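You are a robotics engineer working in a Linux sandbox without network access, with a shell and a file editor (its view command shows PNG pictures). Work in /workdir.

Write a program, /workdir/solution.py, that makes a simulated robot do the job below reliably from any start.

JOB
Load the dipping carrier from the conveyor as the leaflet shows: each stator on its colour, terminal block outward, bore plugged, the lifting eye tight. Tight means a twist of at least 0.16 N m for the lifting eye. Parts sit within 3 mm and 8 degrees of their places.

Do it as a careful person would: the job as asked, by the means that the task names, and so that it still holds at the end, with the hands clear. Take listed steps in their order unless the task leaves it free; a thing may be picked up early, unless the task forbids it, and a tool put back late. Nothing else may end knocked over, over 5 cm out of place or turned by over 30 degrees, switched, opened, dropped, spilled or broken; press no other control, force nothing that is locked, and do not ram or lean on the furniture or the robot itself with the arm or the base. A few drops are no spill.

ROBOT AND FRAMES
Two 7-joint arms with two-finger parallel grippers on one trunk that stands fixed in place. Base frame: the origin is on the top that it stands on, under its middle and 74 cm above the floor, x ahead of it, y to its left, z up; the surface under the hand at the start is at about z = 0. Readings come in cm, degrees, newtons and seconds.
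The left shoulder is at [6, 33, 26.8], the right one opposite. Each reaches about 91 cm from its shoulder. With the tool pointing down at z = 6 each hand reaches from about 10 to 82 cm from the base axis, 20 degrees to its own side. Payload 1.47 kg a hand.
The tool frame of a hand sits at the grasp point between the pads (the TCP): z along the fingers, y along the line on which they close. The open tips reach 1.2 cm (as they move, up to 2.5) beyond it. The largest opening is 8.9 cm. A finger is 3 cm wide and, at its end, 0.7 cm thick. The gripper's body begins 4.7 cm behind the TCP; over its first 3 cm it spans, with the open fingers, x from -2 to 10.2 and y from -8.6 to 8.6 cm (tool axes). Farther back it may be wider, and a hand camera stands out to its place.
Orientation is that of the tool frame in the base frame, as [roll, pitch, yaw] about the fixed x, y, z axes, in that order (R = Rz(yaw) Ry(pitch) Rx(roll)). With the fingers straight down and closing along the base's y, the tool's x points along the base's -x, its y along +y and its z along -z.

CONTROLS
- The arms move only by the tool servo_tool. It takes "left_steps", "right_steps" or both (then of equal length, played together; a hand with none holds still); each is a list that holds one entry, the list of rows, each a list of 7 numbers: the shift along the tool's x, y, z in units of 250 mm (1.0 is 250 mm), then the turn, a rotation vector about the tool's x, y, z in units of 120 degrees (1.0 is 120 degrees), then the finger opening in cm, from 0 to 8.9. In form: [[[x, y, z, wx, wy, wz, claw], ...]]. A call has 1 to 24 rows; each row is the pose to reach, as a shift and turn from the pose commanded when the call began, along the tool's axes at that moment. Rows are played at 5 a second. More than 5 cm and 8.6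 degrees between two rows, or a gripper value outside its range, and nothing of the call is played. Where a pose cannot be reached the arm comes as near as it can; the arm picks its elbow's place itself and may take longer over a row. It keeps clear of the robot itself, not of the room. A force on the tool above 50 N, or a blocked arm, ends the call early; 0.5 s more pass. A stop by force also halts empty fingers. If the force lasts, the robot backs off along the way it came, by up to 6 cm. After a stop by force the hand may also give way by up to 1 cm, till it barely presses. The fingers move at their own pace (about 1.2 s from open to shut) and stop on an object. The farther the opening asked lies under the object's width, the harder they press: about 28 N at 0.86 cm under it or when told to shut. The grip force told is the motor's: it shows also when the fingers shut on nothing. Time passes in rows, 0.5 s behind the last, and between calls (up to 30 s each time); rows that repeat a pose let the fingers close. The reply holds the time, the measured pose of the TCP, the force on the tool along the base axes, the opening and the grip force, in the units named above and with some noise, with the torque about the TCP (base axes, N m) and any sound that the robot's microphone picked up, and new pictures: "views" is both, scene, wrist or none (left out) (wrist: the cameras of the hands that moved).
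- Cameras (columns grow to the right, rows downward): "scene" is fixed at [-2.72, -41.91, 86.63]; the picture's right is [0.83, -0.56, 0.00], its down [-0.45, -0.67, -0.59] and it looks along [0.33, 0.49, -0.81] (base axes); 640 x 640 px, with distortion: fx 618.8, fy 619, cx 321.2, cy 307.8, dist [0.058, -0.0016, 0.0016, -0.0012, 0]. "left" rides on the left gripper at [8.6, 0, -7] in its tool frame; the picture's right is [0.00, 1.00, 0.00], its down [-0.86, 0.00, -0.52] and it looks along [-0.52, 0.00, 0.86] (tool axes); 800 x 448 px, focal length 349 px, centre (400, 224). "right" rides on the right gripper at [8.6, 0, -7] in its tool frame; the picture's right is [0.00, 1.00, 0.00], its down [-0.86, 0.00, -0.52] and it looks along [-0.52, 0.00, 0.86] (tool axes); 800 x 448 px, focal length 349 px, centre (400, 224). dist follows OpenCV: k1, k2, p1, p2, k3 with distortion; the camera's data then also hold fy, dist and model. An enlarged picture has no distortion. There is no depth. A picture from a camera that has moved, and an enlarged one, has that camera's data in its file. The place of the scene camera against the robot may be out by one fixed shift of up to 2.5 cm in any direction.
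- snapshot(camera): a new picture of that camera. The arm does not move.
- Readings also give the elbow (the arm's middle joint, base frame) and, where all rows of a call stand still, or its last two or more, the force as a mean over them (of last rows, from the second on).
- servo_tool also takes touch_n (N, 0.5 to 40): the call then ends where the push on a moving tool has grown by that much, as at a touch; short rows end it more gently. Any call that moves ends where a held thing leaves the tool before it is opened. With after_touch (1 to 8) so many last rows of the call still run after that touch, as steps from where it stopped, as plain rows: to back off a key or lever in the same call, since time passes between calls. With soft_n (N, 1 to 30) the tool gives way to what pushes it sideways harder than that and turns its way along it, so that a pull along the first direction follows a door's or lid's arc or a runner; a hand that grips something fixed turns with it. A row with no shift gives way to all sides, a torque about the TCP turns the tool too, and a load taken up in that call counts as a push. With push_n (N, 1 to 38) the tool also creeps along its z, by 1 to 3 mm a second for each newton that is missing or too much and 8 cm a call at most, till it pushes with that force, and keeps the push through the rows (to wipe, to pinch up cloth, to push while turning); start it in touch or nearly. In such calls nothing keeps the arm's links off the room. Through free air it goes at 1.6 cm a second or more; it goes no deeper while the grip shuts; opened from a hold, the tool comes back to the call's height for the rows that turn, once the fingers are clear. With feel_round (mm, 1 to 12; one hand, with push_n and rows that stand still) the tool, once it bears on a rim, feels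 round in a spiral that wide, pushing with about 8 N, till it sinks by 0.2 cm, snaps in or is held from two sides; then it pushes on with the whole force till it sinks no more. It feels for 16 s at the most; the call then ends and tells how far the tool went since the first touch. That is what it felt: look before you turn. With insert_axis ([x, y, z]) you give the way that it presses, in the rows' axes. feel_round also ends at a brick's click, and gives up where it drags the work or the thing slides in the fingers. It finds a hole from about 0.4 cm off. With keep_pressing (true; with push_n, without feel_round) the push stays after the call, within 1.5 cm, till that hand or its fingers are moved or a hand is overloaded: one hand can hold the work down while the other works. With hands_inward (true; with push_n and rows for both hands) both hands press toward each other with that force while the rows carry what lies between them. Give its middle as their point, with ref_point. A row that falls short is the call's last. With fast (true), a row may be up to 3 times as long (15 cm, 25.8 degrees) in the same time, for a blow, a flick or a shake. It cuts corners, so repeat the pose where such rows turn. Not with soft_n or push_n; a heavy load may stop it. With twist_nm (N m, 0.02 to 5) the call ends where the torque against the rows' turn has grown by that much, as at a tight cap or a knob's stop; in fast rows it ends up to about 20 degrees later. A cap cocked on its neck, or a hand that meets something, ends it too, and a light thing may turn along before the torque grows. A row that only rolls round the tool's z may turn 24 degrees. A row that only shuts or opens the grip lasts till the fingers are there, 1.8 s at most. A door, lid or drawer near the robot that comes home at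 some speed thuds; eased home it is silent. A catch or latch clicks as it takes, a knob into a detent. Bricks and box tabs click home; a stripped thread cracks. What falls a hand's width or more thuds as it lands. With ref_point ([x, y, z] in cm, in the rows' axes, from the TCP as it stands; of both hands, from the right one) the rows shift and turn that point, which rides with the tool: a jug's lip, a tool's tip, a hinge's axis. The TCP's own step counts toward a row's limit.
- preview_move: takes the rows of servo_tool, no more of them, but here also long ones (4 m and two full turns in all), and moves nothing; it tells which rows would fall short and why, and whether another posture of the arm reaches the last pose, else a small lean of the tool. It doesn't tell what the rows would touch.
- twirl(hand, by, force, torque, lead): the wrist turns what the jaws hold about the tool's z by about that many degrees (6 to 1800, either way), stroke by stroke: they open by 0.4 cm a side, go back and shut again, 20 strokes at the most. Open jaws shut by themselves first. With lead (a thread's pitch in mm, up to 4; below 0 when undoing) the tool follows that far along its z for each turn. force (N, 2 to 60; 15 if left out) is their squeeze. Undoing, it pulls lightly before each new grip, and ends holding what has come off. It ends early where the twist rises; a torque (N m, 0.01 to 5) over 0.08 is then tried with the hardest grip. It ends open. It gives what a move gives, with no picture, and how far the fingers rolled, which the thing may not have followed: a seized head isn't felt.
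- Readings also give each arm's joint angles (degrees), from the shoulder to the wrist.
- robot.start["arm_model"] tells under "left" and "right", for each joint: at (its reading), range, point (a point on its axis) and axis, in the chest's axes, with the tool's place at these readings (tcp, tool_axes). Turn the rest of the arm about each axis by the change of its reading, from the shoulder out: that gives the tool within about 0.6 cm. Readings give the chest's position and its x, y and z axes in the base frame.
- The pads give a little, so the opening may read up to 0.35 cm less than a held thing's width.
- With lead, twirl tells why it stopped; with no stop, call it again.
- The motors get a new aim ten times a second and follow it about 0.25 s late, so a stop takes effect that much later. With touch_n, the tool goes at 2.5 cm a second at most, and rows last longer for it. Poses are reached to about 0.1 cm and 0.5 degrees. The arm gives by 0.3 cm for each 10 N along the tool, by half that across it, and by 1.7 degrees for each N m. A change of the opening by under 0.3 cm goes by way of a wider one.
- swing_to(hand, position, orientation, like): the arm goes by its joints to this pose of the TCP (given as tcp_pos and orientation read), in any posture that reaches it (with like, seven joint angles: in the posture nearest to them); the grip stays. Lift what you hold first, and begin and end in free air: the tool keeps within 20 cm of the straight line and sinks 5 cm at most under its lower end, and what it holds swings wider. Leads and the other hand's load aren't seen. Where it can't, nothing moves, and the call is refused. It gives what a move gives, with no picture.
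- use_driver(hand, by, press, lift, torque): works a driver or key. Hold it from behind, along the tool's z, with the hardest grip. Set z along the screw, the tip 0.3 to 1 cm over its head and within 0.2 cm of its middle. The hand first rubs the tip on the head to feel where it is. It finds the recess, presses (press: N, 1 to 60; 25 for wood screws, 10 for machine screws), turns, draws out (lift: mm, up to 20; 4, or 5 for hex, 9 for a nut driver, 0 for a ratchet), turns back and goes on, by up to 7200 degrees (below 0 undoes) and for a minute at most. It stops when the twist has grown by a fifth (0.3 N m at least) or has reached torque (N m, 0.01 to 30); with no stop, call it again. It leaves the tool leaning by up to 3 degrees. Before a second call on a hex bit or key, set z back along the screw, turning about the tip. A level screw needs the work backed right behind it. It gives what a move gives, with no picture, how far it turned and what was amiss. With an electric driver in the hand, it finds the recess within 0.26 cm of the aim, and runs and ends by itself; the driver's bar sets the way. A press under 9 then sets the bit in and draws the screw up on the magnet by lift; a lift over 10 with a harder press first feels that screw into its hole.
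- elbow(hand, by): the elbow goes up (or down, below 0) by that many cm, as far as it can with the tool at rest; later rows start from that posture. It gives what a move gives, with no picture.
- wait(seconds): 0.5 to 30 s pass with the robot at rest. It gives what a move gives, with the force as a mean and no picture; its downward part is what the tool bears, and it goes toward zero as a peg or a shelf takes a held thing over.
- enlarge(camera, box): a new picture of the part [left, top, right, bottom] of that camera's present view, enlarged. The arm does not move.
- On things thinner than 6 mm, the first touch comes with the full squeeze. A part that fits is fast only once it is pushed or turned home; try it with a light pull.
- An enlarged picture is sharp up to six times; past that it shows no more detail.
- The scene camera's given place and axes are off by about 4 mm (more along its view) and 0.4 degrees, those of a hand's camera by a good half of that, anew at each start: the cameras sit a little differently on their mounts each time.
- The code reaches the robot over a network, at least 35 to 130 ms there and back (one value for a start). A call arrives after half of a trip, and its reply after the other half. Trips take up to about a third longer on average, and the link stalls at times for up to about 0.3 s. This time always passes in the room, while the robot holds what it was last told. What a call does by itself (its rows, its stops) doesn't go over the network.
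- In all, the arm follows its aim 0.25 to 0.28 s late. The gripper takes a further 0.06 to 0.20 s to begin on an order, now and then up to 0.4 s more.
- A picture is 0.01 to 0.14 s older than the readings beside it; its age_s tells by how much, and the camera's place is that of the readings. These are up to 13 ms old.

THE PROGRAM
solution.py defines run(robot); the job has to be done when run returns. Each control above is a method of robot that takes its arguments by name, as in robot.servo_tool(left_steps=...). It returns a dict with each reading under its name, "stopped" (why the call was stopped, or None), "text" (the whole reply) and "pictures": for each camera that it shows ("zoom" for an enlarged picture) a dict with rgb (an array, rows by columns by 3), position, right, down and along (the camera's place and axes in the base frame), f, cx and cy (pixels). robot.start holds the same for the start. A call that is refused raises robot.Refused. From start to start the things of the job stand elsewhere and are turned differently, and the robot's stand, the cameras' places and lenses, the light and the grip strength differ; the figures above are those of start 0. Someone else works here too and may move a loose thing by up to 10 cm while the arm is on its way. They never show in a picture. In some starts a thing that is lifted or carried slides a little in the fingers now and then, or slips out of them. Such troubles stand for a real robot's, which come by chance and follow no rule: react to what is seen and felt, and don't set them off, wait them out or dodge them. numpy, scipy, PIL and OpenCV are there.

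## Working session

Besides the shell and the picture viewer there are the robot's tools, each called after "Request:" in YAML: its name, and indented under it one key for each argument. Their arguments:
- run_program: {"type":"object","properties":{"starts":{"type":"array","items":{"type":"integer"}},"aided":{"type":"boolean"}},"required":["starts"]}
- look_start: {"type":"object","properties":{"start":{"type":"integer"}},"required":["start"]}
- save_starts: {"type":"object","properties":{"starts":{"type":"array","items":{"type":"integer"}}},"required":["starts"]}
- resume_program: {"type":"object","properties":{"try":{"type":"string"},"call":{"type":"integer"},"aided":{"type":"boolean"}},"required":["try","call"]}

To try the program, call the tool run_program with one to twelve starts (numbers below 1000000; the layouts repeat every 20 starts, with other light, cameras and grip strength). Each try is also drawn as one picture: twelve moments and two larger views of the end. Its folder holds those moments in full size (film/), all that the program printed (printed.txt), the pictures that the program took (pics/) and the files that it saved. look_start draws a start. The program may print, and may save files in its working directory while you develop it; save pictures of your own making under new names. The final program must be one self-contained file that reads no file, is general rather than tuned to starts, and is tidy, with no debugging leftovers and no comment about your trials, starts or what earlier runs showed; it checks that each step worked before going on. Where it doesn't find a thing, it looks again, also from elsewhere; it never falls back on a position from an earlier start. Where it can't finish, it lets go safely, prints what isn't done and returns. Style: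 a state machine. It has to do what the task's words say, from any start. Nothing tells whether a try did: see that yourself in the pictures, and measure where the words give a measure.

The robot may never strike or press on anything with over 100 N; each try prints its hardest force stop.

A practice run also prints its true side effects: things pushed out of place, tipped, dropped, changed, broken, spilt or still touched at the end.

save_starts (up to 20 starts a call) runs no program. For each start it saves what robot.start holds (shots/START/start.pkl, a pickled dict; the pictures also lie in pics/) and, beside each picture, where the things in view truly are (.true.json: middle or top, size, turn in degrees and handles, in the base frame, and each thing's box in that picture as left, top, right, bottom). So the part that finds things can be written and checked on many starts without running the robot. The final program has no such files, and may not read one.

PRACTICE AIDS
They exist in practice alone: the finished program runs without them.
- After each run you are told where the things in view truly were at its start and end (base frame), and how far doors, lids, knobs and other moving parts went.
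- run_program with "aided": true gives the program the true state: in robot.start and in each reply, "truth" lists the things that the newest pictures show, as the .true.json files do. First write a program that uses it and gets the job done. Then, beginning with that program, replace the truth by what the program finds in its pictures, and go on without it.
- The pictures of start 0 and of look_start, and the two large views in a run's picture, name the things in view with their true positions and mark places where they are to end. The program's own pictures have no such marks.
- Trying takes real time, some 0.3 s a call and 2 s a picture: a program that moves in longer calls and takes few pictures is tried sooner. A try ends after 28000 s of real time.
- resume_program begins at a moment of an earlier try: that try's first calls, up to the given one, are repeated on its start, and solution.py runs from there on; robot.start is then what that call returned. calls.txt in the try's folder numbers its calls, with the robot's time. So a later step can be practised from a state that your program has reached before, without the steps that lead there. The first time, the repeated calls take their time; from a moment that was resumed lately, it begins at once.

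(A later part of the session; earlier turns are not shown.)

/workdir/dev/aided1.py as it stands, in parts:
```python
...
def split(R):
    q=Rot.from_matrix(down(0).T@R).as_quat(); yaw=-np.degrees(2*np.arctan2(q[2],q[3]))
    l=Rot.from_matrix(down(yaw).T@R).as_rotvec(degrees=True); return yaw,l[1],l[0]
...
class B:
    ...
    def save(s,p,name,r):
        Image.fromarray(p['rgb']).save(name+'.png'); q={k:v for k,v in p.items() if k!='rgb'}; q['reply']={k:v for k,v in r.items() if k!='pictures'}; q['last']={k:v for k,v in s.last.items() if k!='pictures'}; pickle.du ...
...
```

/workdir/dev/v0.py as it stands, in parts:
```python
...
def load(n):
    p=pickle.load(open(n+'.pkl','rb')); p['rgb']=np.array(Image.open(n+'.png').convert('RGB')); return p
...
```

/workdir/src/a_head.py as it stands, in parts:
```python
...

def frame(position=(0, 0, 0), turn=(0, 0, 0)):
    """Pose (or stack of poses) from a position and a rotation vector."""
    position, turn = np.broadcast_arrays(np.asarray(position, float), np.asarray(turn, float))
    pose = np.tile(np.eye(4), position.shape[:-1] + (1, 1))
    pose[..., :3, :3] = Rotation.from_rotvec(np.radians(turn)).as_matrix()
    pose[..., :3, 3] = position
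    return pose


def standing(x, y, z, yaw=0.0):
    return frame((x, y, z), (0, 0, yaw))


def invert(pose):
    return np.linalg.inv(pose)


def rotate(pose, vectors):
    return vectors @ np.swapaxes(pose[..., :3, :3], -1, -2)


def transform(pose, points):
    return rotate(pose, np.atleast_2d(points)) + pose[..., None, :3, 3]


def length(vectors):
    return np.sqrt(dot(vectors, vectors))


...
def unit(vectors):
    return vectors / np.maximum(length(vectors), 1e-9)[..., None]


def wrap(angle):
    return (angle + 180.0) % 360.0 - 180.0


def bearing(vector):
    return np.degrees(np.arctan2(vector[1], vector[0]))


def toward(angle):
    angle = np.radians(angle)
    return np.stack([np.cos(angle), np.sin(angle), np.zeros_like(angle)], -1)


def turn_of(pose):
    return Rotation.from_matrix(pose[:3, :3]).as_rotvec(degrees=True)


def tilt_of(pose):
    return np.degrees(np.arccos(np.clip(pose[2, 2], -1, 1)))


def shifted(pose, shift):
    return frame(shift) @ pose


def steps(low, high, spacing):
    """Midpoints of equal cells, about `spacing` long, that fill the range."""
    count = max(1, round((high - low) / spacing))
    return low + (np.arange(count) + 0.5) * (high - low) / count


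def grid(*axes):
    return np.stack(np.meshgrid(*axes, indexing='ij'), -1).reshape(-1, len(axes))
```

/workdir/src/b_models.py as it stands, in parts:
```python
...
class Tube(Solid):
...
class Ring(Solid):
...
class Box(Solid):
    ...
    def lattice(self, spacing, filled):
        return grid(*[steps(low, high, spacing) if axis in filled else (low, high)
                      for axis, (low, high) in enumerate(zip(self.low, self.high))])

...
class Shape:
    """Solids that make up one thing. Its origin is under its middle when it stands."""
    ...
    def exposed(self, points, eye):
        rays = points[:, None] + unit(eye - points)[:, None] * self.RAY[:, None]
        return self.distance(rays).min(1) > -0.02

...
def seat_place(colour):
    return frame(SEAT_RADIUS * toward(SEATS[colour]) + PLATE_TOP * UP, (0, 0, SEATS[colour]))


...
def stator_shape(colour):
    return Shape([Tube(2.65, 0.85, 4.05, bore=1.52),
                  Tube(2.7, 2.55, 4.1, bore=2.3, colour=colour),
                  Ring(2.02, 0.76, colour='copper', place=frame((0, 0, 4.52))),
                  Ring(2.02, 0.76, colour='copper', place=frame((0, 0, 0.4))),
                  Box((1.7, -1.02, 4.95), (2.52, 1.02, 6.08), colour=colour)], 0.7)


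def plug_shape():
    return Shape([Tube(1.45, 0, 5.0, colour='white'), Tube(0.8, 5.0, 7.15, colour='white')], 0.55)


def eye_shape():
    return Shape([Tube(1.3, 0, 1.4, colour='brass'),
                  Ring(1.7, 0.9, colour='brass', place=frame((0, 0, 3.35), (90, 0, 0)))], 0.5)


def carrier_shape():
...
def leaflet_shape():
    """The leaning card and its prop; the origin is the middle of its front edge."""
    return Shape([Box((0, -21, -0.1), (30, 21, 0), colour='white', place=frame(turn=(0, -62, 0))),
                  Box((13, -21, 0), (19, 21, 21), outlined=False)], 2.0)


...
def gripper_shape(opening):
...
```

```bash
cd /workdir; cat > src/c_vision.py <<'E'
# ---------------------------------------------------------------- seeing

HUES = {'blue': (224, 14), 'red': (358, 7), 'green': (131, 22), 'yellow': (45, 7),
        'copper': (19, 8), 'brass': (40, 10)}
TABLE_TINT = np.array([0.94, 0.99, 1.07])
CAMERA_MOUNT = frame(CAMERA_PLACE, (0, -CAMERA_PITCH, 0)) @ frame(turn=(0, 0, 90))
RANDOM = np.random.default_rng(1)

Match = namedtuple('Match', 'pose colour edges seen')


def ramp(values, low, high):
    return np.clip((values - low) / (high - low), 0, 1)


class View:
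    """One picture of a hand camera."""

    def __init__(self, picture, camera, opening):
        self.rgb, self.camera = picture['rgb'], camera
        self.focal = picture['f']
        self.centre = np.array([picture['cx'], picture['cy']]) - 0.5
        axes = np.column_stack([picture[key] for key in ('right', 'down', 'along')])
        self.given = frame(picture['position'], turn_of(axes))
        self.gripper = gripper_shape(round(opening, 1))
        self.fields = {}

    @property
    def pose(self):
        return self.camera.bias @ self.given @ self.camera.mount

    def pixels(self, points):
        """Pixels of points that are given in the camera's frame."""
        return points[..., :2] / np.maximum(points[..., 2:], 0.1) * self.focal + self.centre

    def lookup(self, pixels):
        """Rows and columns of the pixels, and whether the room shows there."""
        height, width = self.clear.shape
        columns = np.clip(pixels[..., 0] + 0.5, 0, width - 1).astype(int)
        rows = np.clip(pixels[..., 1] + 0.5, 0, height - 1).astype(int)
        return rows, columns, self.clear[rows, columns]

    def shows(self, points):
        return self.lookup(self.pixels(transform(invert(self.pose), points)))[2]

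    @cached_property
    def clear(self):
        """The picture without its border and the fingers."""
        mask = np.zeros(self.rgb.shape[:2], np.uint8)
        mask[3:-3, 3:-3] = 1
        from_tool = invert(CAMERA_MOUNT @ self.camera.mount)
        for box in self.gripper.solids[-8:]:
            corners = self.pixels(transform(from_tool, box.lattice(1, [])))
            cv2.fillConvexPoly(mask, cv2.convexHull(corners.round().astype(np.int32)), 0)
        return cv2.erode(mask, np.ones((3, 3), np.uint8)) > 0

    @cached_property
    def image(self):
        """The picture with its cast removed and the table's brightness at 1."""
        image = cv2.GaussianBlur(self.rgb.astype(np.float32), (0, 0), 0.7)
        dull = image[::4, ::4].reshape(-1, 3)
        dull = dull[(dull.min(1) > np.maximum(45, 0.6 * dull.max(1))) & (dull.max(1) < 240)]
        if len(dull) < 100:
            return image / 100
        level = np.percentile(dull.mean(1), 35)
        table = dull[dull.mean(1) < 1.25 * level]
        tint = np.median(table / table.mean(1, keepdims=True), 0)
        return (image * TABLE_TINT / (tint * level)).astype(np.float32)

    @cached_property
    def likeness(self):
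        """How much each pixel looks like each of COLOURS, from 0 to 1."""
        hue, saturation, value = cv2.split(cv2.cvtColor(self.image, cv2.COLOR_RGB2HSV))
        vivid = ramp(saturation, 0.2, 0.36) * ramp(value, 0.15, 0.3)
        maps = [vivid * np.exp(-0.5 * (wrap(hue - middle) / spread) ** 2)
                for middle, spread in HUES.values()]
        warmth = np.log((self.image[..., 0] + 0.01) / (self.image[..., 2] + 0.01))
        maps.append(ramp(warmth, -0.08, -0.02) * ramp(saturation, 0.25, 0.15)
                    * ramp(value, 0.4, 0.8))
        return np.dstack(maps).astype(np.float16)

    def edge_field(self, blur):
        """Edge strength from 0 to 1 at twice the edge's direction, as complex numbers."""
        level = int(np.clip(np.round(np.log2(max(blur, 0.5))), -1, 3))
        if not self.fields:
            dx, dy = (cv2.Sobel(self.image, cv2.CV_32F, *d) / 8 for d in ((1, 0), (0, 1)))
            xx, yy, xy = dot(dx, dx), dot(dy, dy), dot(dx, dy)
            self.fields[-1] = np.dstack([yy - xx, -2 * xy]) / (xx + yy + 0.045 ** 2)[..., None]
        if level not in self.fields:
            gain = 1.4 ** level
            self.fields[level] = gain * cv2.GaussianBlur(self.fields[-1], (0, 0), 2 ** level)
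        return self.fields[level].view(np.complex64)[..., 0]

    def trace(self, shape, poses):
        """The camera's place in the shape's frame, its outline, and that in the picture."""
        relative = invert(self.pose) @ poses
        eye = invert(relative)[..., :3, 3]
        contour = shape.contour(eye)
        pixels = self.pixels(transform(relative, contour))
        ahead = self.pixels(transform(relative, contour + 0.05 * shape.wires[:, 3:6]))
        return eye, contour, pixels, unit(ahead - pixels)

    def unhidden(self, shape, pose, points, others):
        """Which of the shape's points neither it nor the other things hide."""
        eye = self.pose[:3, 3]
        free = shape.exposed(points, transform(invert(pose), eye)[0])
        points = transform(pose, points)
        rays = unit(eye - points)
        for other in others:
            offset = other.middle - points
            near = np.flatnonzero(free & (length(np.cross(offset, rays)) < other.shape.reach))
            if len(near):
                far = min(length(offset).max() + other.shape.reach, length(eye - points).min())
                path = points[near, None] + rays[near, None] * steps(0.1, far, 0.25)[:, None]
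                free[near] = other.distance(path).min(1) > 0
        return free

    def agreement(self, shape, poses, blur, others=None):
        """For a stack of poses: the colours' and the edges' agreement, and the share seen."""
        eyes, contour, pixels, along = self.trace(shape, poses)
        sides = ((eyes - shape.middle) @ Shape.SIDES.T).argmax(1)
        outline_shown, spots_shown = (table[sides] for table in shape.exposure)
        whole = np.maximum(outline_shown.sum(1), 1)
        if others is not None:
            outline_shown = self.unhidden(shape, poses[0], contour[0], others)[None]
            spots_shown = self.unhidden(shape, poses[0], shape.spots, others)[None]
        rows, columns, clear = self.lookup(pixels)
        field = self.edge_field(blur * self.focal / length(eyes - shape.middle).mean())
        support = (field[rows, columns] * (along[..., 0] - 1j * along[..., 1]) ** 2).real
        counted = outline_shown & clear
        edges = (support * counted).sum(1) / (counted.sum(1) + 2)
        seen = np.minimum(counted.sum(1) / whole, 1)
        spots = transform(invert(self.pose) @ poses, shape.spots)
        rows, columns, clear = self.lookup(self.pixels(spots))
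        counted = spots_shown & clear
        likeness = self.likeness[rows, columns, shape.colours].astype(np.float32)
        return (likeness * counted).sum(1) / (counted.sum(1) + 2), edges, seen

    def nearest_edges(self, shape, pose, window, others):
        """Outline points, the picture's edges within `window` cm of them, and their normals."""
        eye, contour, pixels, along = self.trace(shape, pose)
        keep = self.lookup(pixels)[2] & self.unhidden(shape, pose, contour, others)
        contour, pixels, normals = contour[keep], pixels[keep], along[keep, ::-1] * (1, -1)
        if not len(contour):
            return contour, pixels, normals
        window = max(2.0, window * self.focal / length(eye - shape.middle))
        offsets = np.arange(-window - 1.5, window + 1.6, 0.25)
        lines = (pixels[:, None] + normals[:, None] * offsets[:, None]).astype(np.float32)
        profile = cv2.remap(self.image, lines, None, cv2.INTER_CUBIC,
                            borderMode=cv2.BORDER_REPLICATE)
        slope = length(profile[:, 6:] - profile[:, :-6])
        inner, offsets = slope[:, 1:-1], offsets[4:-4]
        peaks = (inner >= slope[:, :-2]) & (inner > slope[:, 2:]) & (inner > 0.06)
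        peaks &= self.lookup(lines[:, 4:-4])[2]
        worth = peaks * np.sqrt(inner) * np.exp(-(offsets / window) ** 2)
        found = worth.max(1) > 0
        pixels = pixels + normals * offsets[worth.argmax(1), None]
        return contour[found], pixels[found], normals[found]


def nudged(poses, shape, changes, axes):
    """Poses shifted and turned about the shape's middle, along the axes of a frame."""
    changes = np.asarray(changes)
    middle = transform(poses, shape.middle)[..., 0, :]
    shift, turn = rotate(axes, changes[..., :3]), rotate(axes, changes[..., 3:])
    return frame(middle + shift, turn) @ frame(-middle) @ poses


def agreement(views, shape, poses, blur, others=None):
    colour, edges, seen = np.swapaxes([v.agreement(shape, poses, blur, others) for v in views], 0, 1)
    weights = seen / (seen.sum(0) + 0.05)
    return (colour * weights).sum(0), (edges * weights).sum(0), seen.sum(0)


def assess(views, shape, pose, others):
    return Match(pose, *(value[0] for value in agreement(views, shape, pose[None], 0, others)))


def evolve(views, shape, poses, spread, axes=np.eye(4), rounds=6, count=200):
    """Random search from the given poses for the one that agrees best with the views."""
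    for k in range(rounds + 1):
        scale = 0.12 ** (k / rounds)
        colour, edges, seen = agreement(views, shape, poses, 0.35 * np.sqrt(scale))
        best = poses[np.argsort(-(colour + edges) * ramp(seen, 0, 0.3))[:round(2 + 18 * scale)]]
        parents = best[RANDOM.integers(len(best), size=count)]
        changes = RANDOM.normal(size=(count, 6)) * scale * spread
        poses = np.vstack([best, nudged(parents, shape, changes, axes)])
    return poses[0]


def fit_edges(views, shape, pose, spread, others, axes=np.eye(4), camera=None):
    """Refine a pose on the pictures' edges; with `camera`, that camera's mount as well."""
    scales = np.concatenate([spread, [0.3 if camera else 0] * 6])
    free = np.flatnonzero(scales)
    for window, noise in ((0.35, 2.0), (0.2, 1.0), (0.1, 0.6), (0.1, 0.5)):
        pairs = [(view, *view.nearest_edges(shape, pose, window, others)) for view in views]

        def misfit(values):
            change = np.bincount(free, values, 12) * scales
            moved = nudged(pose, shape, change[:6], axes)
            errors = [0.5 * values]
            for view, points, pixels, normals in pairs:
                relative = invert(view.pose @ frame(change[6:9], change[9:])) @ moved
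                errors.append(dot(view.pixels(transform(relative, points)) - pixels, normals))
            return np.concatenate(errors)

        values = least_squares(misfit, np.zeros(len(free)), loss='cauchy', f_scale=noise,
                               max_nfev=12, ftol=1e-4).x
        best = np.bincount(free, values, 12) * scales
        pose = nudged(pose, shape, best[:6], axes)
        if camera:
            camera.mount = camera.mount @ frame(best[6:9], best[9:])
    return pose


def blobs(views, colour, size, heights, low, high):
    """Places within a rectangle where the views agree on a patch of a colour, best first."""
    cell = 0.6
    axes = steps(low[0], high[0], cell), steps(low[1], high[1], cell), heights
    points = grid(*axes)
    total, count = np.zeros((2, len(points)))
    for view in views:
        rows, columns, clear = view.lookup(view.pixels(transform(invert(view.pose), points)))
        total += clear * view.likeness[rows, columns, COLOURS.index(colour)]
        count += clear
    share = (total / (count + 0.5)).reshape([len(axis) for axis in axes]) ** 2
    near, wide = (ndimage.gaussian_filter(share, np.array([1, 1, 0]) * k * size / cell)
                  for k in (0.4, 1.0))
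    response = near - 0.8 * wide
    span = round(1.5 * size / cell)
    peaks = response == ndimage.maximum_filter(response, (span, span, 2 * len(heights)))
    peaks = np.flatnonzero(peaks & (response > max(0.004, 0.12 * response.max())))
    return points[peaks[np.argsort(-response.ravel()[peaks])]]


class Camera:
    """What must be put on a hand camera's given pose to get its true one."""

    def __init__(self):
        self.bias, self.mount = np.eye(4), np.eye(4)
        self.pairs = []

    def note(self, view, tool):
        """Bring the given poses into line with the tool's readings."""
        self.pairs.append((view.given @ invert(CAMERA_MOUNT), tool))
        turn = frame(turn=np.mean([turn_of(b @ invert(a)) for a, b in self.pairs], 0))
        self.bias = shifted(turn, np.median([(b - turn @ a)[:3, 3] for a, b in self.pairs], 0))


class Thing:
    def __init__(self, name, kind, shape, pose=None):
        self.name, self.kind, self.shape, self.pose = name, kind, shape, pose
        self.seat = None

    @property
    def middle(self):
        return transform(self.pose, self.shape.middle)[0]

    @property
    def points(self):
        return transform(self.pose, self.shape.points)

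    def distance(self, points):
        return self.shape.distance(transform(invert(self.pose), points))


E
cat > dev/off.py <<'E'
import glob,time,pickle,sys
from PIL import Image
exec(''.join(open(f).read() for f in sorted(glob.glob('/workdir/src/[abc]_*.py'))))
np.set_printoptions(precision=2,suppress=True,linewidth=170)
def loadv(f,cams):
    p=pickle.load(open(f+'.pkl','rb')); p['rgb']=np.array(Image.open(f+'.png').convert('RGB')); r=p['last']
    h=min(('left','right'),key=lambda h:np.linalg.norm(p['position']-r[h+'_tcp_pos']))
    v=View(p,cams[h],r[h+'_grip_width']); v.tool=frame(r[h+'_tcp_pos'],Rotation.from_euler('xyz',r[h+'_orientation'],degrees=True).as_rotvec(degrees=True)); cams[h].note(v,v.tool); v.truth=p['reply'].get('truth'); return v
def draw(v,items,scale=2,crop=None):
    im=cv2.resize(v.rgb,None,fx=scale,fy=scale,interpolation=cv2.INTER_CUBIC)
    for s,T in items:
        eye,c,px,al=v.trace(s,T); ok=v.unhidden(s,T,c,[])&v.lookup(px)[2]
        for q in px[ok]: cv2.circle(im,tuple(((q+.5)*scale-.5).round().astype(int).tolist()),1,(255,0,255),-1)
    if crop:
        c=(v.pixels(transform(invert(v.pose)@T,s.middle))[0]*scale).astype(int); im=np.pad(im,((crop,crop),(crop,crop),(0,0))); c=np.clip(c,0,[800*scale,448*scale]); im=im[c[1]:c[1]+2*crop,c[0]:c[0]+2*crop]
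    return im
def desc(T): return f"({T[0,3]:.2f},{T[1,3]:.2f},{T[2,3]:.2f}) yaw {bearing(T[:3,0]):.1f} tilt {tilt_of(T):.1f}"
def dm(m): return desc(m.pose)+f" c{m.colour:.2f} e{m.edges:.2f} s{m.seen:.1f}"
S={c:stator_shape(c) for c in SEATS};S['plug']=plug_shape();S['eye']=eye_shape();S['carrier']=carrier_shape();S['leaflet']=leaflet_shape()
E
cat > dev/t1.py <<'E'
from off import *
for D in sorted(glob.glob('../runs/009_*'))[int(sys.argv[1]):int(sys.argv[2])]:
    cams={'left':Camera(),'right':Camera()}; V={f.split('/')[-1][:-4]:loadv(f[:-4],cams) for f in sorted(glob.glob(D+'/*.pkl'))}
    TR={(t['name'],tuple(t['centre'])):t for v in V.values() for t in v.truth}
    t0=time.time()
    s=S['carrier']; P=[]
    for col in SEATS:
        for b in blobs([V['l0']],col,6,[.7],(0,-40),(60,45))[:3]:
            P+=[standing(*b,y)@invert(seat_place(col)) for y in range(0,360,10)]
    sp=np.array([.8,.8,0,0,0,6]); T=evolve([V['l0']],s,np.array(P),sp); T=fit_edges([V['l0']],s,T,sp,[]); print(D,dm(assess([V['l0']],s,T,[])),time.time()-t0)
    for h in cams:
        vs=[V[h[0]+f'c{i}'] for i in range(4)]
        for k in range(2): T=fit_edges(vs,s,T,sp,[],camera=cams[h])
        print(h,dm(assess(vs,s,T,[])),cams[h].mount[:3,3],turn_of(cams[h].mount),cams[h].bias[:3,3],turn_of(cams[h].bias),time.time()-t0)
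    A=list(V.values())
    for k,col,size,z0,zc,n in [('plug','white',3,0,3.6,7),('eye','brass',3,0,3,3),('blue','blue',5,6.3,10,1),('yellow','yellow',5,6.3,10,1)]:
        s=S[k]; B=blobs(A,col,size,[zc],(-10,-60),(70,75))
        for b in B[:n]:
            vs=sorted([v for v in A if v.shows(b)[0]],key=lambda v:length(v.pose[:3,3]-b))[:4]
            P=np.array([standing(b[0],b[1],z0,y) for y in range(0,360,10)]); sp=np.array([.6,.6,0,0,0,0 if k=='plug' else 20])
            T=evolve(vs,s,P,sp,count=100); T=fit_edges(vs,s,T,sp,[]); m=assess(vs,s,T,[])
            t=min([t for t in TR.values() if k in t['name']],key=lambda t:length(np.array(t['centre'][:2])-T[:2,3]))
            print('  ',k,len(B),dm(m),T[:2,3]-t['centre'][:2],t['yaw'],f'{time.time()-t0:.1f}')
E
cd dev; python3 t1.py 0 2
```

```text
../runs/009_start11 (23.08,5.00,0.00) yaw -0.1 tilt 0.0 c0.91 e0.80 s0.8 0.7926299571990967
left (23.01,4.99,0.00) yaw 0.7 tilt 0.0 c0.92 e0.84 s3.9 [ 0.16 -0.04  0.25] [-0.14  0.07 -0.68] [-0.07  0.04 -0.02] [ 0.02 -0.    0.04] 1.1852548122406006
right (23.01,4.99,0.00) yaw 0.4 tilt 0.0 c0.93 e0.84 s3.8 [0.03 0.16 0.23] [ 0.32  0.08 -0.33] [-0.09 -0.    0.  ] [ 0.03 -0.01 -0.  ] 1.591015338897705
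   plug 57 (16.05,4.31,0.00) yaw -130.0 tilt 0.0 c0.90 e0.08 s4.0 [-6.55 17.81] 18.0 2.0
   plug 57 (23.64,11.97,0.00) yaw 140.0 tilt 0.0 c0.91 e0.10 s4.0 [ 1.04 25.47] 18.0 2.1
   plug 57 (23.08,-0.37,0.00) yaw -70.0 tilt 0.0 c0.88 e0.15 s4.0 [ 0.48 13.13] 18.0 2.2
   plug 57 (22.75,-13.51,0.00) yaw -30.0 tilt 0.0 c0.87 e0.78 s4.0 [ 0.15 -0.01] 18.0 2.3
   plug 57 (23.84,-20.70,0.00) yaw 160.0 tilt 0.0 c0.86 e0.68 s3.7 [ 0.24 -0.1 ] -90.0 2.5
   plug 57 (29.81,5.59,0.00) yaw -110.0 tilt 0.0 c0.91 e0.12 s4.0 [ 7.21 19.09] 18.0 2.6
   plug 57 (45.54,0.72,0.00) yaw -30.0 tilt 0.0 c0.97 e0.15 s4.0 [22.94 14.22] 18.0 2.7
   eye 7 (19.81,-1.24,0.00) yaw 32.8 tilt 0.0 c0.78 e0.18 s3.5 [ 2.91 13.46] -61.0 2.9
   eye 7 (17.07,-14.83,0.00) yaw 119.2 tilt 0.0 c0.75 e0.72 s3.4 [ 0.17 -0.13] -61.0 3.0
   eye 7 (48.19,18.99,0.00) yaw 41.4 tilt 0.0 c0.34 e0.30 s3.7 [31.29 33.69] -61.0 3.1
   blue 2 (24.80,26.61,6.30) yaw -174.2 tilt 0.0 c0.64 e0.60 s2.9 [-0.2   0.11] 90.0 3.6
   yellow 6 (19.37,1.35,6.30) yaw -2.2 tilt 0.0 c0.20 e0.09 s3.9 [ -5.63 -51.75] 180.0 4.2
../runs/009_start19 (33.20,0.22,0.00) yaw 0.2 tilt 0.0 c0.90 e0.77 s1.0 0.21377944946289062
left (33.01,-0.01,0.00) yaw -0.1 tilt 0.0 c0.92 e0.85 s3.9 [ 0.22 -0.01 -0.22] [-0.03  0.06  0.31] [-0.05 -0.06 -0.01] [0.05 0.01 0.11] 0.6633198261260986
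right (33.01,0.02,0.00) yaw -0.4 tilt 0.0 c0.93 e0.83 s3.8 [-0.01 -0.04  0.13] [-0.18 -0.35  0.32] [-0.03 -0.1   0.01] [0.06 0.01 0.11] 1.094045639038086
   plug 58 (19.69,15.89,0.00) yaw 120.0 tilt 0.0 c0.87 e0.74 s3.9 [-0.01 -0.01] 93.0 1.4
   plug 58 (33.79,-8.22,0.00) yaw 50.0 tilt 0.0 c0.93 e0.12 s3.5 [ 3.09 11.88] -108.0 1.5
   plug 58 (30.66,-20.07,0.00) yaw -40.0 tilt 0.0 c0.84 e0.68 s4.0 [-0.04  0.03] -108.0 1.6
   plug 58 (11.25,-6.15,0.00) yaw -130.0 tilt 0.0 c0.92 e0.73 s4.0 [-0.05  0.15] -70.0 1.7
   plug 58 (40.21,0.79,0.00) yaw 10.0 tilt 0.0 c0.89 e0.06 s4.0 [ 9.51 20.89] -108.0 1.8
   plug 58 (33.70,7.05,0.00) yaw 160.0 tilt 0.0 c0.93 e0.09 s4.0 [14.   -8.85] 93.0 1.9
   plug 58 (12.14,-20.65,0.00) yaw 90.0 tilt 0.0 c0.88 e0.65 s3.1 [-0.06  0.05] 68.0 2.0
   eye 7 (29.91,-3.68,0.00) yaw 118.4 tilt 0.0 c0.81 e0.17 s4.0 [-15.69  12.82] -62.0 2.1
   eye 7 (45.48,-16.49,0.00) yaw 118.2 tilt 0.0 c0.66 e0.67 s3.9 [-0.12  0.01] -62.0 2.2
   eye 7 (58.84,9.61,0.00) yaw 7.6 tilt 0.0 c0.36 e0.31 s3.3 [13.24 26.11] -62.0 2.3
   blue 2 (36.86,-3.98,6.30) yaw 90.4 tilt 0.0 c0.20 e0.09 s3.8 [  1.86 -25.48] 90.0 2.6
   yellow 4 (29.50,-3.49,6.30) yaw 2.0 tilt 0.0 c0.19 e0.10 s3.6 [ -5.5  -51.59] 180.0 2.8
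```

```bash
cd /workdir/dev; cat > t2.py <<'E'
from off import *
def cal(D,pre,h,C):
    cams={'left':Camera(),'right':Camera()}; vs=[loadv(f[:-4],cams) for f in sorted(glob.glob(D+pre+'.pkl'))]
    T=standing(*C,0); sp=np.array([.8,.8,0,0,0,6])
    for k in range(3): T=fit_edges(vs,S['carrier'],T,sp,[],camera=cams[h])
    print(desc(T),cams[h].mount[:3,3],turn_of(cams[h].mount)); return cams,vs,T
def dims(mk,x,obs,sp):
    x=np.array(x,float)
    for w in (.25,.15,.1,.07,.07):
        s=mk(x); obs=[(vs,fit_edges(vs,s,T,sp,[])) for vs,T in obs]
        J=[];r=[]
        for vs,T in obs:
            for v in vs:
                eye,c,px,al=v.trace(s,T); pts,q,n=v.nearest_edges(s,T,w,[]); idx=[np.argmin(length(c-p)) for p in pts]
                if not idx: continue
                k=length(eye)/v.focal; r.append(dot(px[idx]-q,n)*k); Jv=[]
                for i in range(len(x)):
                    y=x.copy(); y[i]+=1e-4; s2=mk(y)
                    Jv.append(dot(v.trace(s2,T)[2][idx]-px[idx],n)*k/1e-4 if len(s2.wires)==len(s.wires) else 0*r[-1])
                J.append(np.array(Jv).T)
        J=np.vstack(J);r=np.concatenate(r); x+=least_squares(lambda d:np.r_[r+J@d,.1*d],0*x,loss='cauchy',f_scale=.03).x
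    print(x,np.median(abs(r)),[desc(T) for _,T in obs][:2]); return mk(x),obs
D='../runs/004_start1/'; cams,vs,TC=cal(D,'[cf]*[0-9]','left',(23,5))
sv=[loadv(D+f's{i}z',cams) for i in range(4)]
st=lambda x:Shape([Tube(x[0],x[1],x[4]-.05,bore=1.52),Tube(x[2],x[3],x[4],bore=2.3,colour='blue'),Ring(x[5],x[6],colour='copper',place=frame((0,0,x[7]))),Ring(x[5],x[6],colour='copper',place=frame((0,0,x[8]))),Box((x[9],-x[11],x[12]),(x[10],x[11],x[13]),colour='blue')],.7)
s,o=dims(st,[2.65,.85,2.7,2.55,4.1,2.02,.76,4.52,.4,1.7,2.52,1.02,4.95,6.08],[(sv,standing(25,26.5,6.3,90))],np.array([.5,.5,0,0,0,5]))
ims=[draw(v,[(s,o[0][1])],1,220) for v in sv[:3]]
ca=lambda x:Shape([Tube(x[0],0,x[1]),Tube(x[4],1,x[5]),Tube(.4,8.8,x[6])]+[Tube(x[2],-.1,0,colour=c,place=frame(x[3]*toward(a)+.72*UP)) for c,a in SEATS.items()],1.)
dims(ca,[11.45,.69,3.33,6.8,.7,8.8,9.9],[(vs+[loadv(D+'p0z',cams)],TC)],np.array([.5,.5,0,0,0,5]))
po=[];eo=[]
for D,C in (('../runs/009_start11/',(23,5)),('../runs/009_start7/',(23,0)),('../runs/009_start2/',(28,15))):
    cams,vs,TC=cal(D,'r*','right',C)
    for t in {tuple(t['centre']):t for v in vs for t in v.truth}.values():
        w=[v for v in vs if v.shows(np.array(t['centre']))[0]]
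        if len(w)>2 and 'plug' in t['name']: po.append((w,standing(*t['centre'][:2],0)))
        if len(w)>2 and 'eye' in t['name']: eo.append((w,standing(*t['centre'][:2],0,t['yaw'])))
pl=lambda x:Shape([Tube(x[0],x[5],x[1],colour='white'),Tube(x[2],x[1],x[3],colour='white')],.55)
ey=lambda x:Shape([Tube(x[0],x[5],x[1],colour='brass'),Ring(x[2],x[3],colour='brass',place=frame((0,0,x[4]),(90,0,0)))],.5)
dims(pl,[1.45,5,.8,7.15,0,0],po,np.array([.5,.5,0,0,0,0])); dims(ey,[1.3,1.4,1.7,.9,3.35,0],eo,np.array([.5,.5,0,0,0,5]))
cams={'left':Camera(),'right':Camera()};D='../runs/004_start1/'
g=loadv(D+'g0z',cams);e=loadv(D+'e0z',cams)
s,o=dims(lambda x:pl([1.45,*x,0,0]),[5,.8,7.15],[([g],standing(24.1,-29.4,0))],np.array([.5,.5,.5,0,0,0])); ims.append(draw(g,[(s,o[0][1])],1,220))
s,o=dims(lambda x:ey([1.3,*x,0]),[1.4,1.7,.9,3.35],[([e],standing(35.9,-25.6,0,6))],np.array([.5,.5,.5,0,0,5])); ims.append(draw(e,[(s,o[0][1])],1,220))
Image.fromarray(np.vstack([np.hstack(ims[:3]),np.hstack(ims[3:]+[ims[0]*0])])).save('../pics/a.png')
E
python3 t2.py
```

```text
(23.00,5.02,0.00) yaw 0.1 tilt 0.0 [-0.04  0.09  0.09] [-0.01 -0.07 -0.02]
[2.71 1.   2.72 2.61 4.1  2.03 0.74 4.59 0.48 1.68 2.55 1.   5.03 6.07] 0.01184808598956817 ['(24.98,26.51,6.30) yaw 90.0 tilt 0.0']
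[11.45  0.67  3.33  6.81  0.67  8.85  9.78] 0.02206821091355134 ['(23.00,5.02,0.00) yaw 0.1 tilt 0.0']
(23.01,5.00,0.00) yaw -0.0 tilt 0.0 [0.07 0.04 0.22] [ 0.1  -0.04  0.02]
(23.02,0.03,0.00) yaw -0.1 tilt 0.0 [-0.12 -0.02 -0.24] [-0.1  -0.04  0.17]
(27.99,15.01,0.00) yaw 0.0 tilt 0.0 [-0.06 -0.11 -0.42] [ 0.01  0.35 -0.31]
[ 1.44  4.95  0.79  7.14  0.   -0.21] 0.03278042123634603 ['(23.59,-20.69,0.00) yaw 0.0 tilt 0.0', '(22.56,-13.51,0.00) yaw 0.0 tilt 0.0']
[1.28 1.29 1.69 0.94 3.37 0.1 ] 0.0312449662715598 ['(16.91,-14.72,0.00) yaw -61.1 tilt 0.0', '(21.42,-21.79,0.00) yaw -116.8 tilt 0.0']
[4.92 0.81 7.16] 0.012834535044468735 ['(24.29,-29.74,0.09) yaw 0.0 tilt 0.0']
[1.46 1.74 0.98 3.36] 0.006010358227886683 ['(36.00,-25.75,-0.09) yaw 6.6 tilt 0.0']
```

View /workdir/pics/a.png

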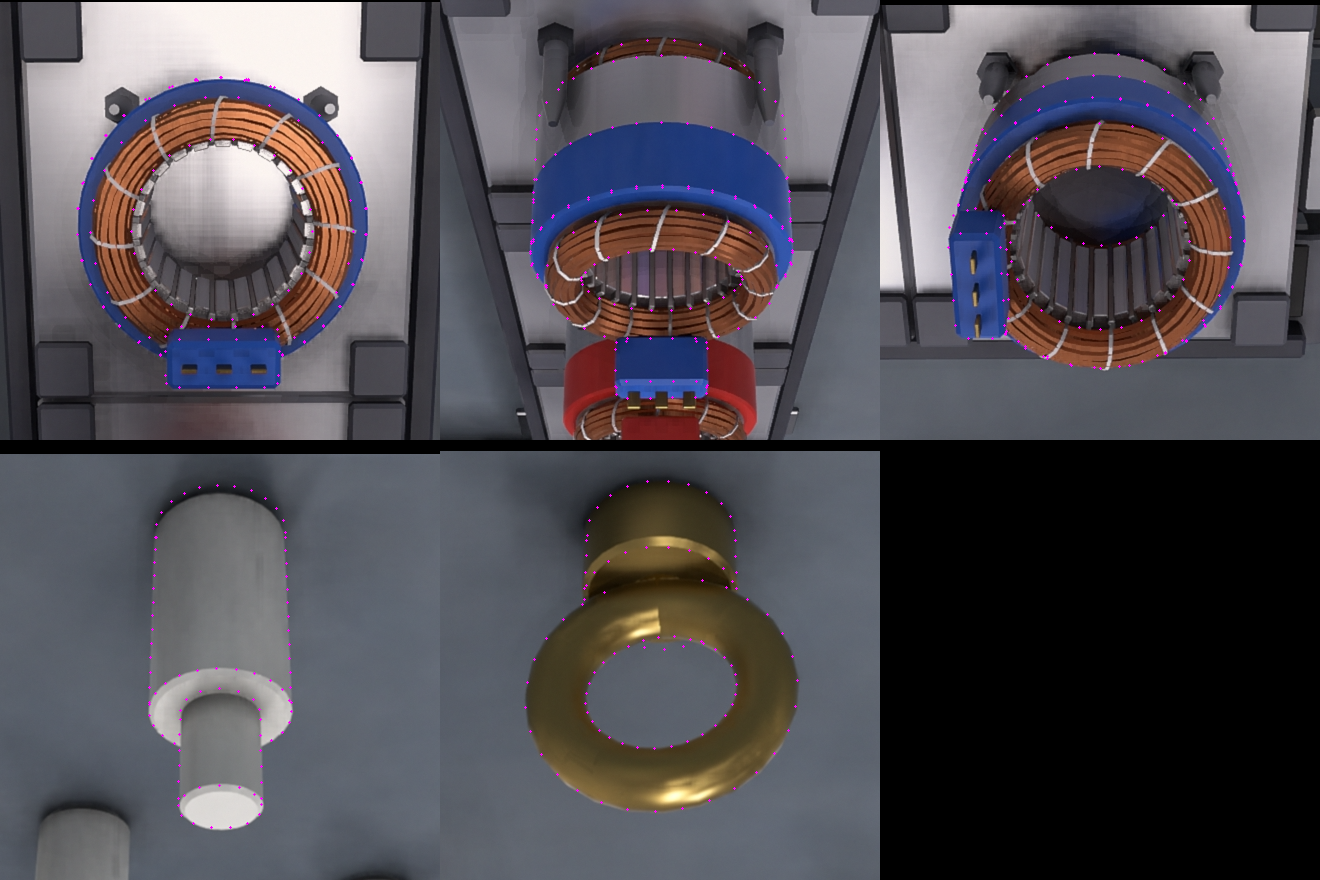

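```bash
cd /workdir && ls -la . src dev runs && cat src/a_head.py
```

```text
.:
total 48
drwxr-xr-x  8 agent agent 4096 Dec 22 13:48 .
drwxr-xr-x 22 root  root  4096 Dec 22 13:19 ..
drwxr-xr-x  2 agent agent 4096 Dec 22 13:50 dev
drwxr-xr-x  2 agent agent 4096 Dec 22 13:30 pics
drwxr-xr-x 15 agent agent 4096 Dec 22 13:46 runs
drwxr-xr-x 22 agent agent 4096 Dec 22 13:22 shots
-rw-r--r--  1 agent agent 4748 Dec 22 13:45 solution.py
drwxr-xr-x  2 agent agent 4096 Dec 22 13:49 src
drwxr-xr-x  3 agent agent 4096 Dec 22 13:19 start0
-rw-r--r--  1 agent agent  796 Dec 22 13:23 tab.py

dev:
total 52
drwxr-xr-x 2 agent agent 4096 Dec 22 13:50 .
drwxr-xr-x 8 agent agent 4096 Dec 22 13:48 ..
-rw-r--r-- 1 agent agent 6377 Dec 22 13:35 aided1.py
-rw-r--r-- 1 agent agent 1291 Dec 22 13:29 cal0.py
-rw-r--r-- 1 agent agent 2206 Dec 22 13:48 col.py
-rw-r--r-- 1 agent agent 3921 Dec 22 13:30 lib0.py
-rw-r--r-- 1 agent agent 1159 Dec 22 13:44 meas.py
-rw-r--r-- 1 agent agent  464 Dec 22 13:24 mont.py
-rw-r--r-- 1 agent agent 1520 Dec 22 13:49 off.py
-rw-r--r-- 1 agent agent 1723 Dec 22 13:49 t1.py
-rw-r--r-- 1 agent agent 3431 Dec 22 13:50 t2.py
-rw-r--r-- 1 agent agent 1992 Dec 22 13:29 v0.py

runs:
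total 60
drwxr-xr-x 15 agent agent 4096 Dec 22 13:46 .
drwxr-xr-x  8 agent agent 4096 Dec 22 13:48 ..
drwxr-xr-x  3 agent agent 4096 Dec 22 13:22 002_start1
drwxr-xr-x  4 agent agent 4096 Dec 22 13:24 003_start1
drwxr-xr-x  4 agent agent 4096 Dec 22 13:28 004_start1
drwxr-xr-x  4 agent agent 4096 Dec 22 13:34 005_start1
drwxr-xr-x  4 agent agent 4096 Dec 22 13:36 006_start0
drwxr-xr-x  4 agent agent 4096 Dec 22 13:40 007_start8
drwxr-xr-x  4 agent agent 4096 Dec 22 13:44 008_start8
drwxr-xr-x  4 agent agent 4096 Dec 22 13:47 009_start11
drwxr-xr-x  4 agent agent 4096 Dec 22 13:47 009_start19
drwxr-xr-x  4 agent agent 4096 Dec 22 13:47 009_start2
drwxr-xr-x  4 agent agent 4096 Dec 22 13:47 009_start24
drwxr-xr-x  4 agent agent 4096 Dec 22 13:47 009_start29
drwxr-xr-x  4 agent agent 4096 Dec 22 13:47 009_start7

src:
total 40
drwxr-xr-x 2 agent agent  4096 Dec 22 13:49 .
drwxr-xr-x 8 agent agent  4096 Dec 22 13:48 ..
-rw-r--r-- 1 agent agent  2815 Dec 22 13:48 a_head.py
-rw-r--r-- 1 agent agent  9225 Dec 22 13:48 b_models.py
-rw-r--r-- 1 agent agent 12882 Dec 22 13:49 c_vision.py
"""Load the dipping carrier: four stators, a plug in each bore, then the lifting eye.

Things are found by fitting their shapes to the hand cameras' pictures. A state machine
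(class Job) takes the leaflet's steps in order and checks each by touch and by sight.
Lengths are in cm, angles in degrees, and poses are 4 x 4 matrices in the base frame.
"""
from collections import Counter, namedtuple
from functools import cached_property, lru_cache

import cv2
import numpy as np
from scipy import ndimage
from scipy.optimize import least_squares
from scipy.spatial.transform import Rotation

# The leaflet's order, with each seat's bearing on the carrier.
SEATS = {'blue': -45, 'red': 135, 'green': 45, 'yellow': -135}
SEAT_RADIUS = 6.8
PLATE_TOP = 0.7
PIN_HEIGHT = 2.2
STATOR_HEIGHT = 6.5
POST_TOP = 8.8
STUD_TOP = 9.9
PALLET_TOP = 6.3

CAMERA_PLACE = (8.56, 0.0, -7.0)
CAMERA_PITCH = 31.13
SHOULDERS = {'left': np.array([6.0, 33.0]), 'right': np.array([6.0, -33.0])}
WIDEST = 8.9


# ---------------------------------------------------------------- geometry

def frame(position=(0, 0, 0), turn=(0, 0, 0)):
    """Pose (or stack of poses) from a position and a rotation vector."""
    position, turn = np.broadcast_arrays(np.asarray(position, float), np.asarray(turn, float))
    pose = np.tile(np.eye(4), position.shape[:-1] + (1, 1))
    pose[..., :3, :3] = Rotation.from_rotvec(np.radians(turn)).as_matrix()
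    pose[..., :3, 3] = position
    return pose


def standing(x, y, z, yaw=0.0):
    return frame((x, y, z), (0, 0, yaw))


def invert(pose):
    return np.linalg.inv(pose)


def rotate(pose, vectors):
    return vectors @ np.swapaxes(pose[..., :3, :3], -1, -2)


def transform(pose, points):
    return rotate(pose, np.atleast_2d(points)) + pose[..., None, :3, 3]


def length(vectors):
    return np.sqrt(dot(vectors, vectors))


def dot(a, b):
    return np.einsum('...i,...i', a, b)


def unit(vectors):
    return vectors / np.maximum(length(vectors), 1e-9)[..., None]


def wrap(angle):
    return (angle + 180.0) % 360.0 - 180.0


def bearing(vector):
    return np.degrees(np.arctan2(vector[1], vector[0]))


def toward(angle):
    angle = np.radians(angle)
    return np.stack([np.cos(angle), np.sin(angle), np.zeros_like(angle)], -1)


def turn_of(pose):
    return Rotation.from_matrix(pose[:3, :3]).as_rotvec(degrees=True)


def tilt_of(pose):
    return np.degrees(np.arccos(np.clip(pose[2, 2], -1, 1)))


def shifted(pose, shift):
    return frame(shift) @ pose


def steps(low, high, spacing):
    """Midpoints of equal cells, about `spacing` long, that fill the range."""
    count = max(1, round((high - low) / spacing))
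    return low + (np.arange(count) + 0.5) * (high - low) / count


def grid(*axes):
    return np.stack(np.meshgrid(*axes, indexing='ij'), -1).reshape(-1, len(axes))
```

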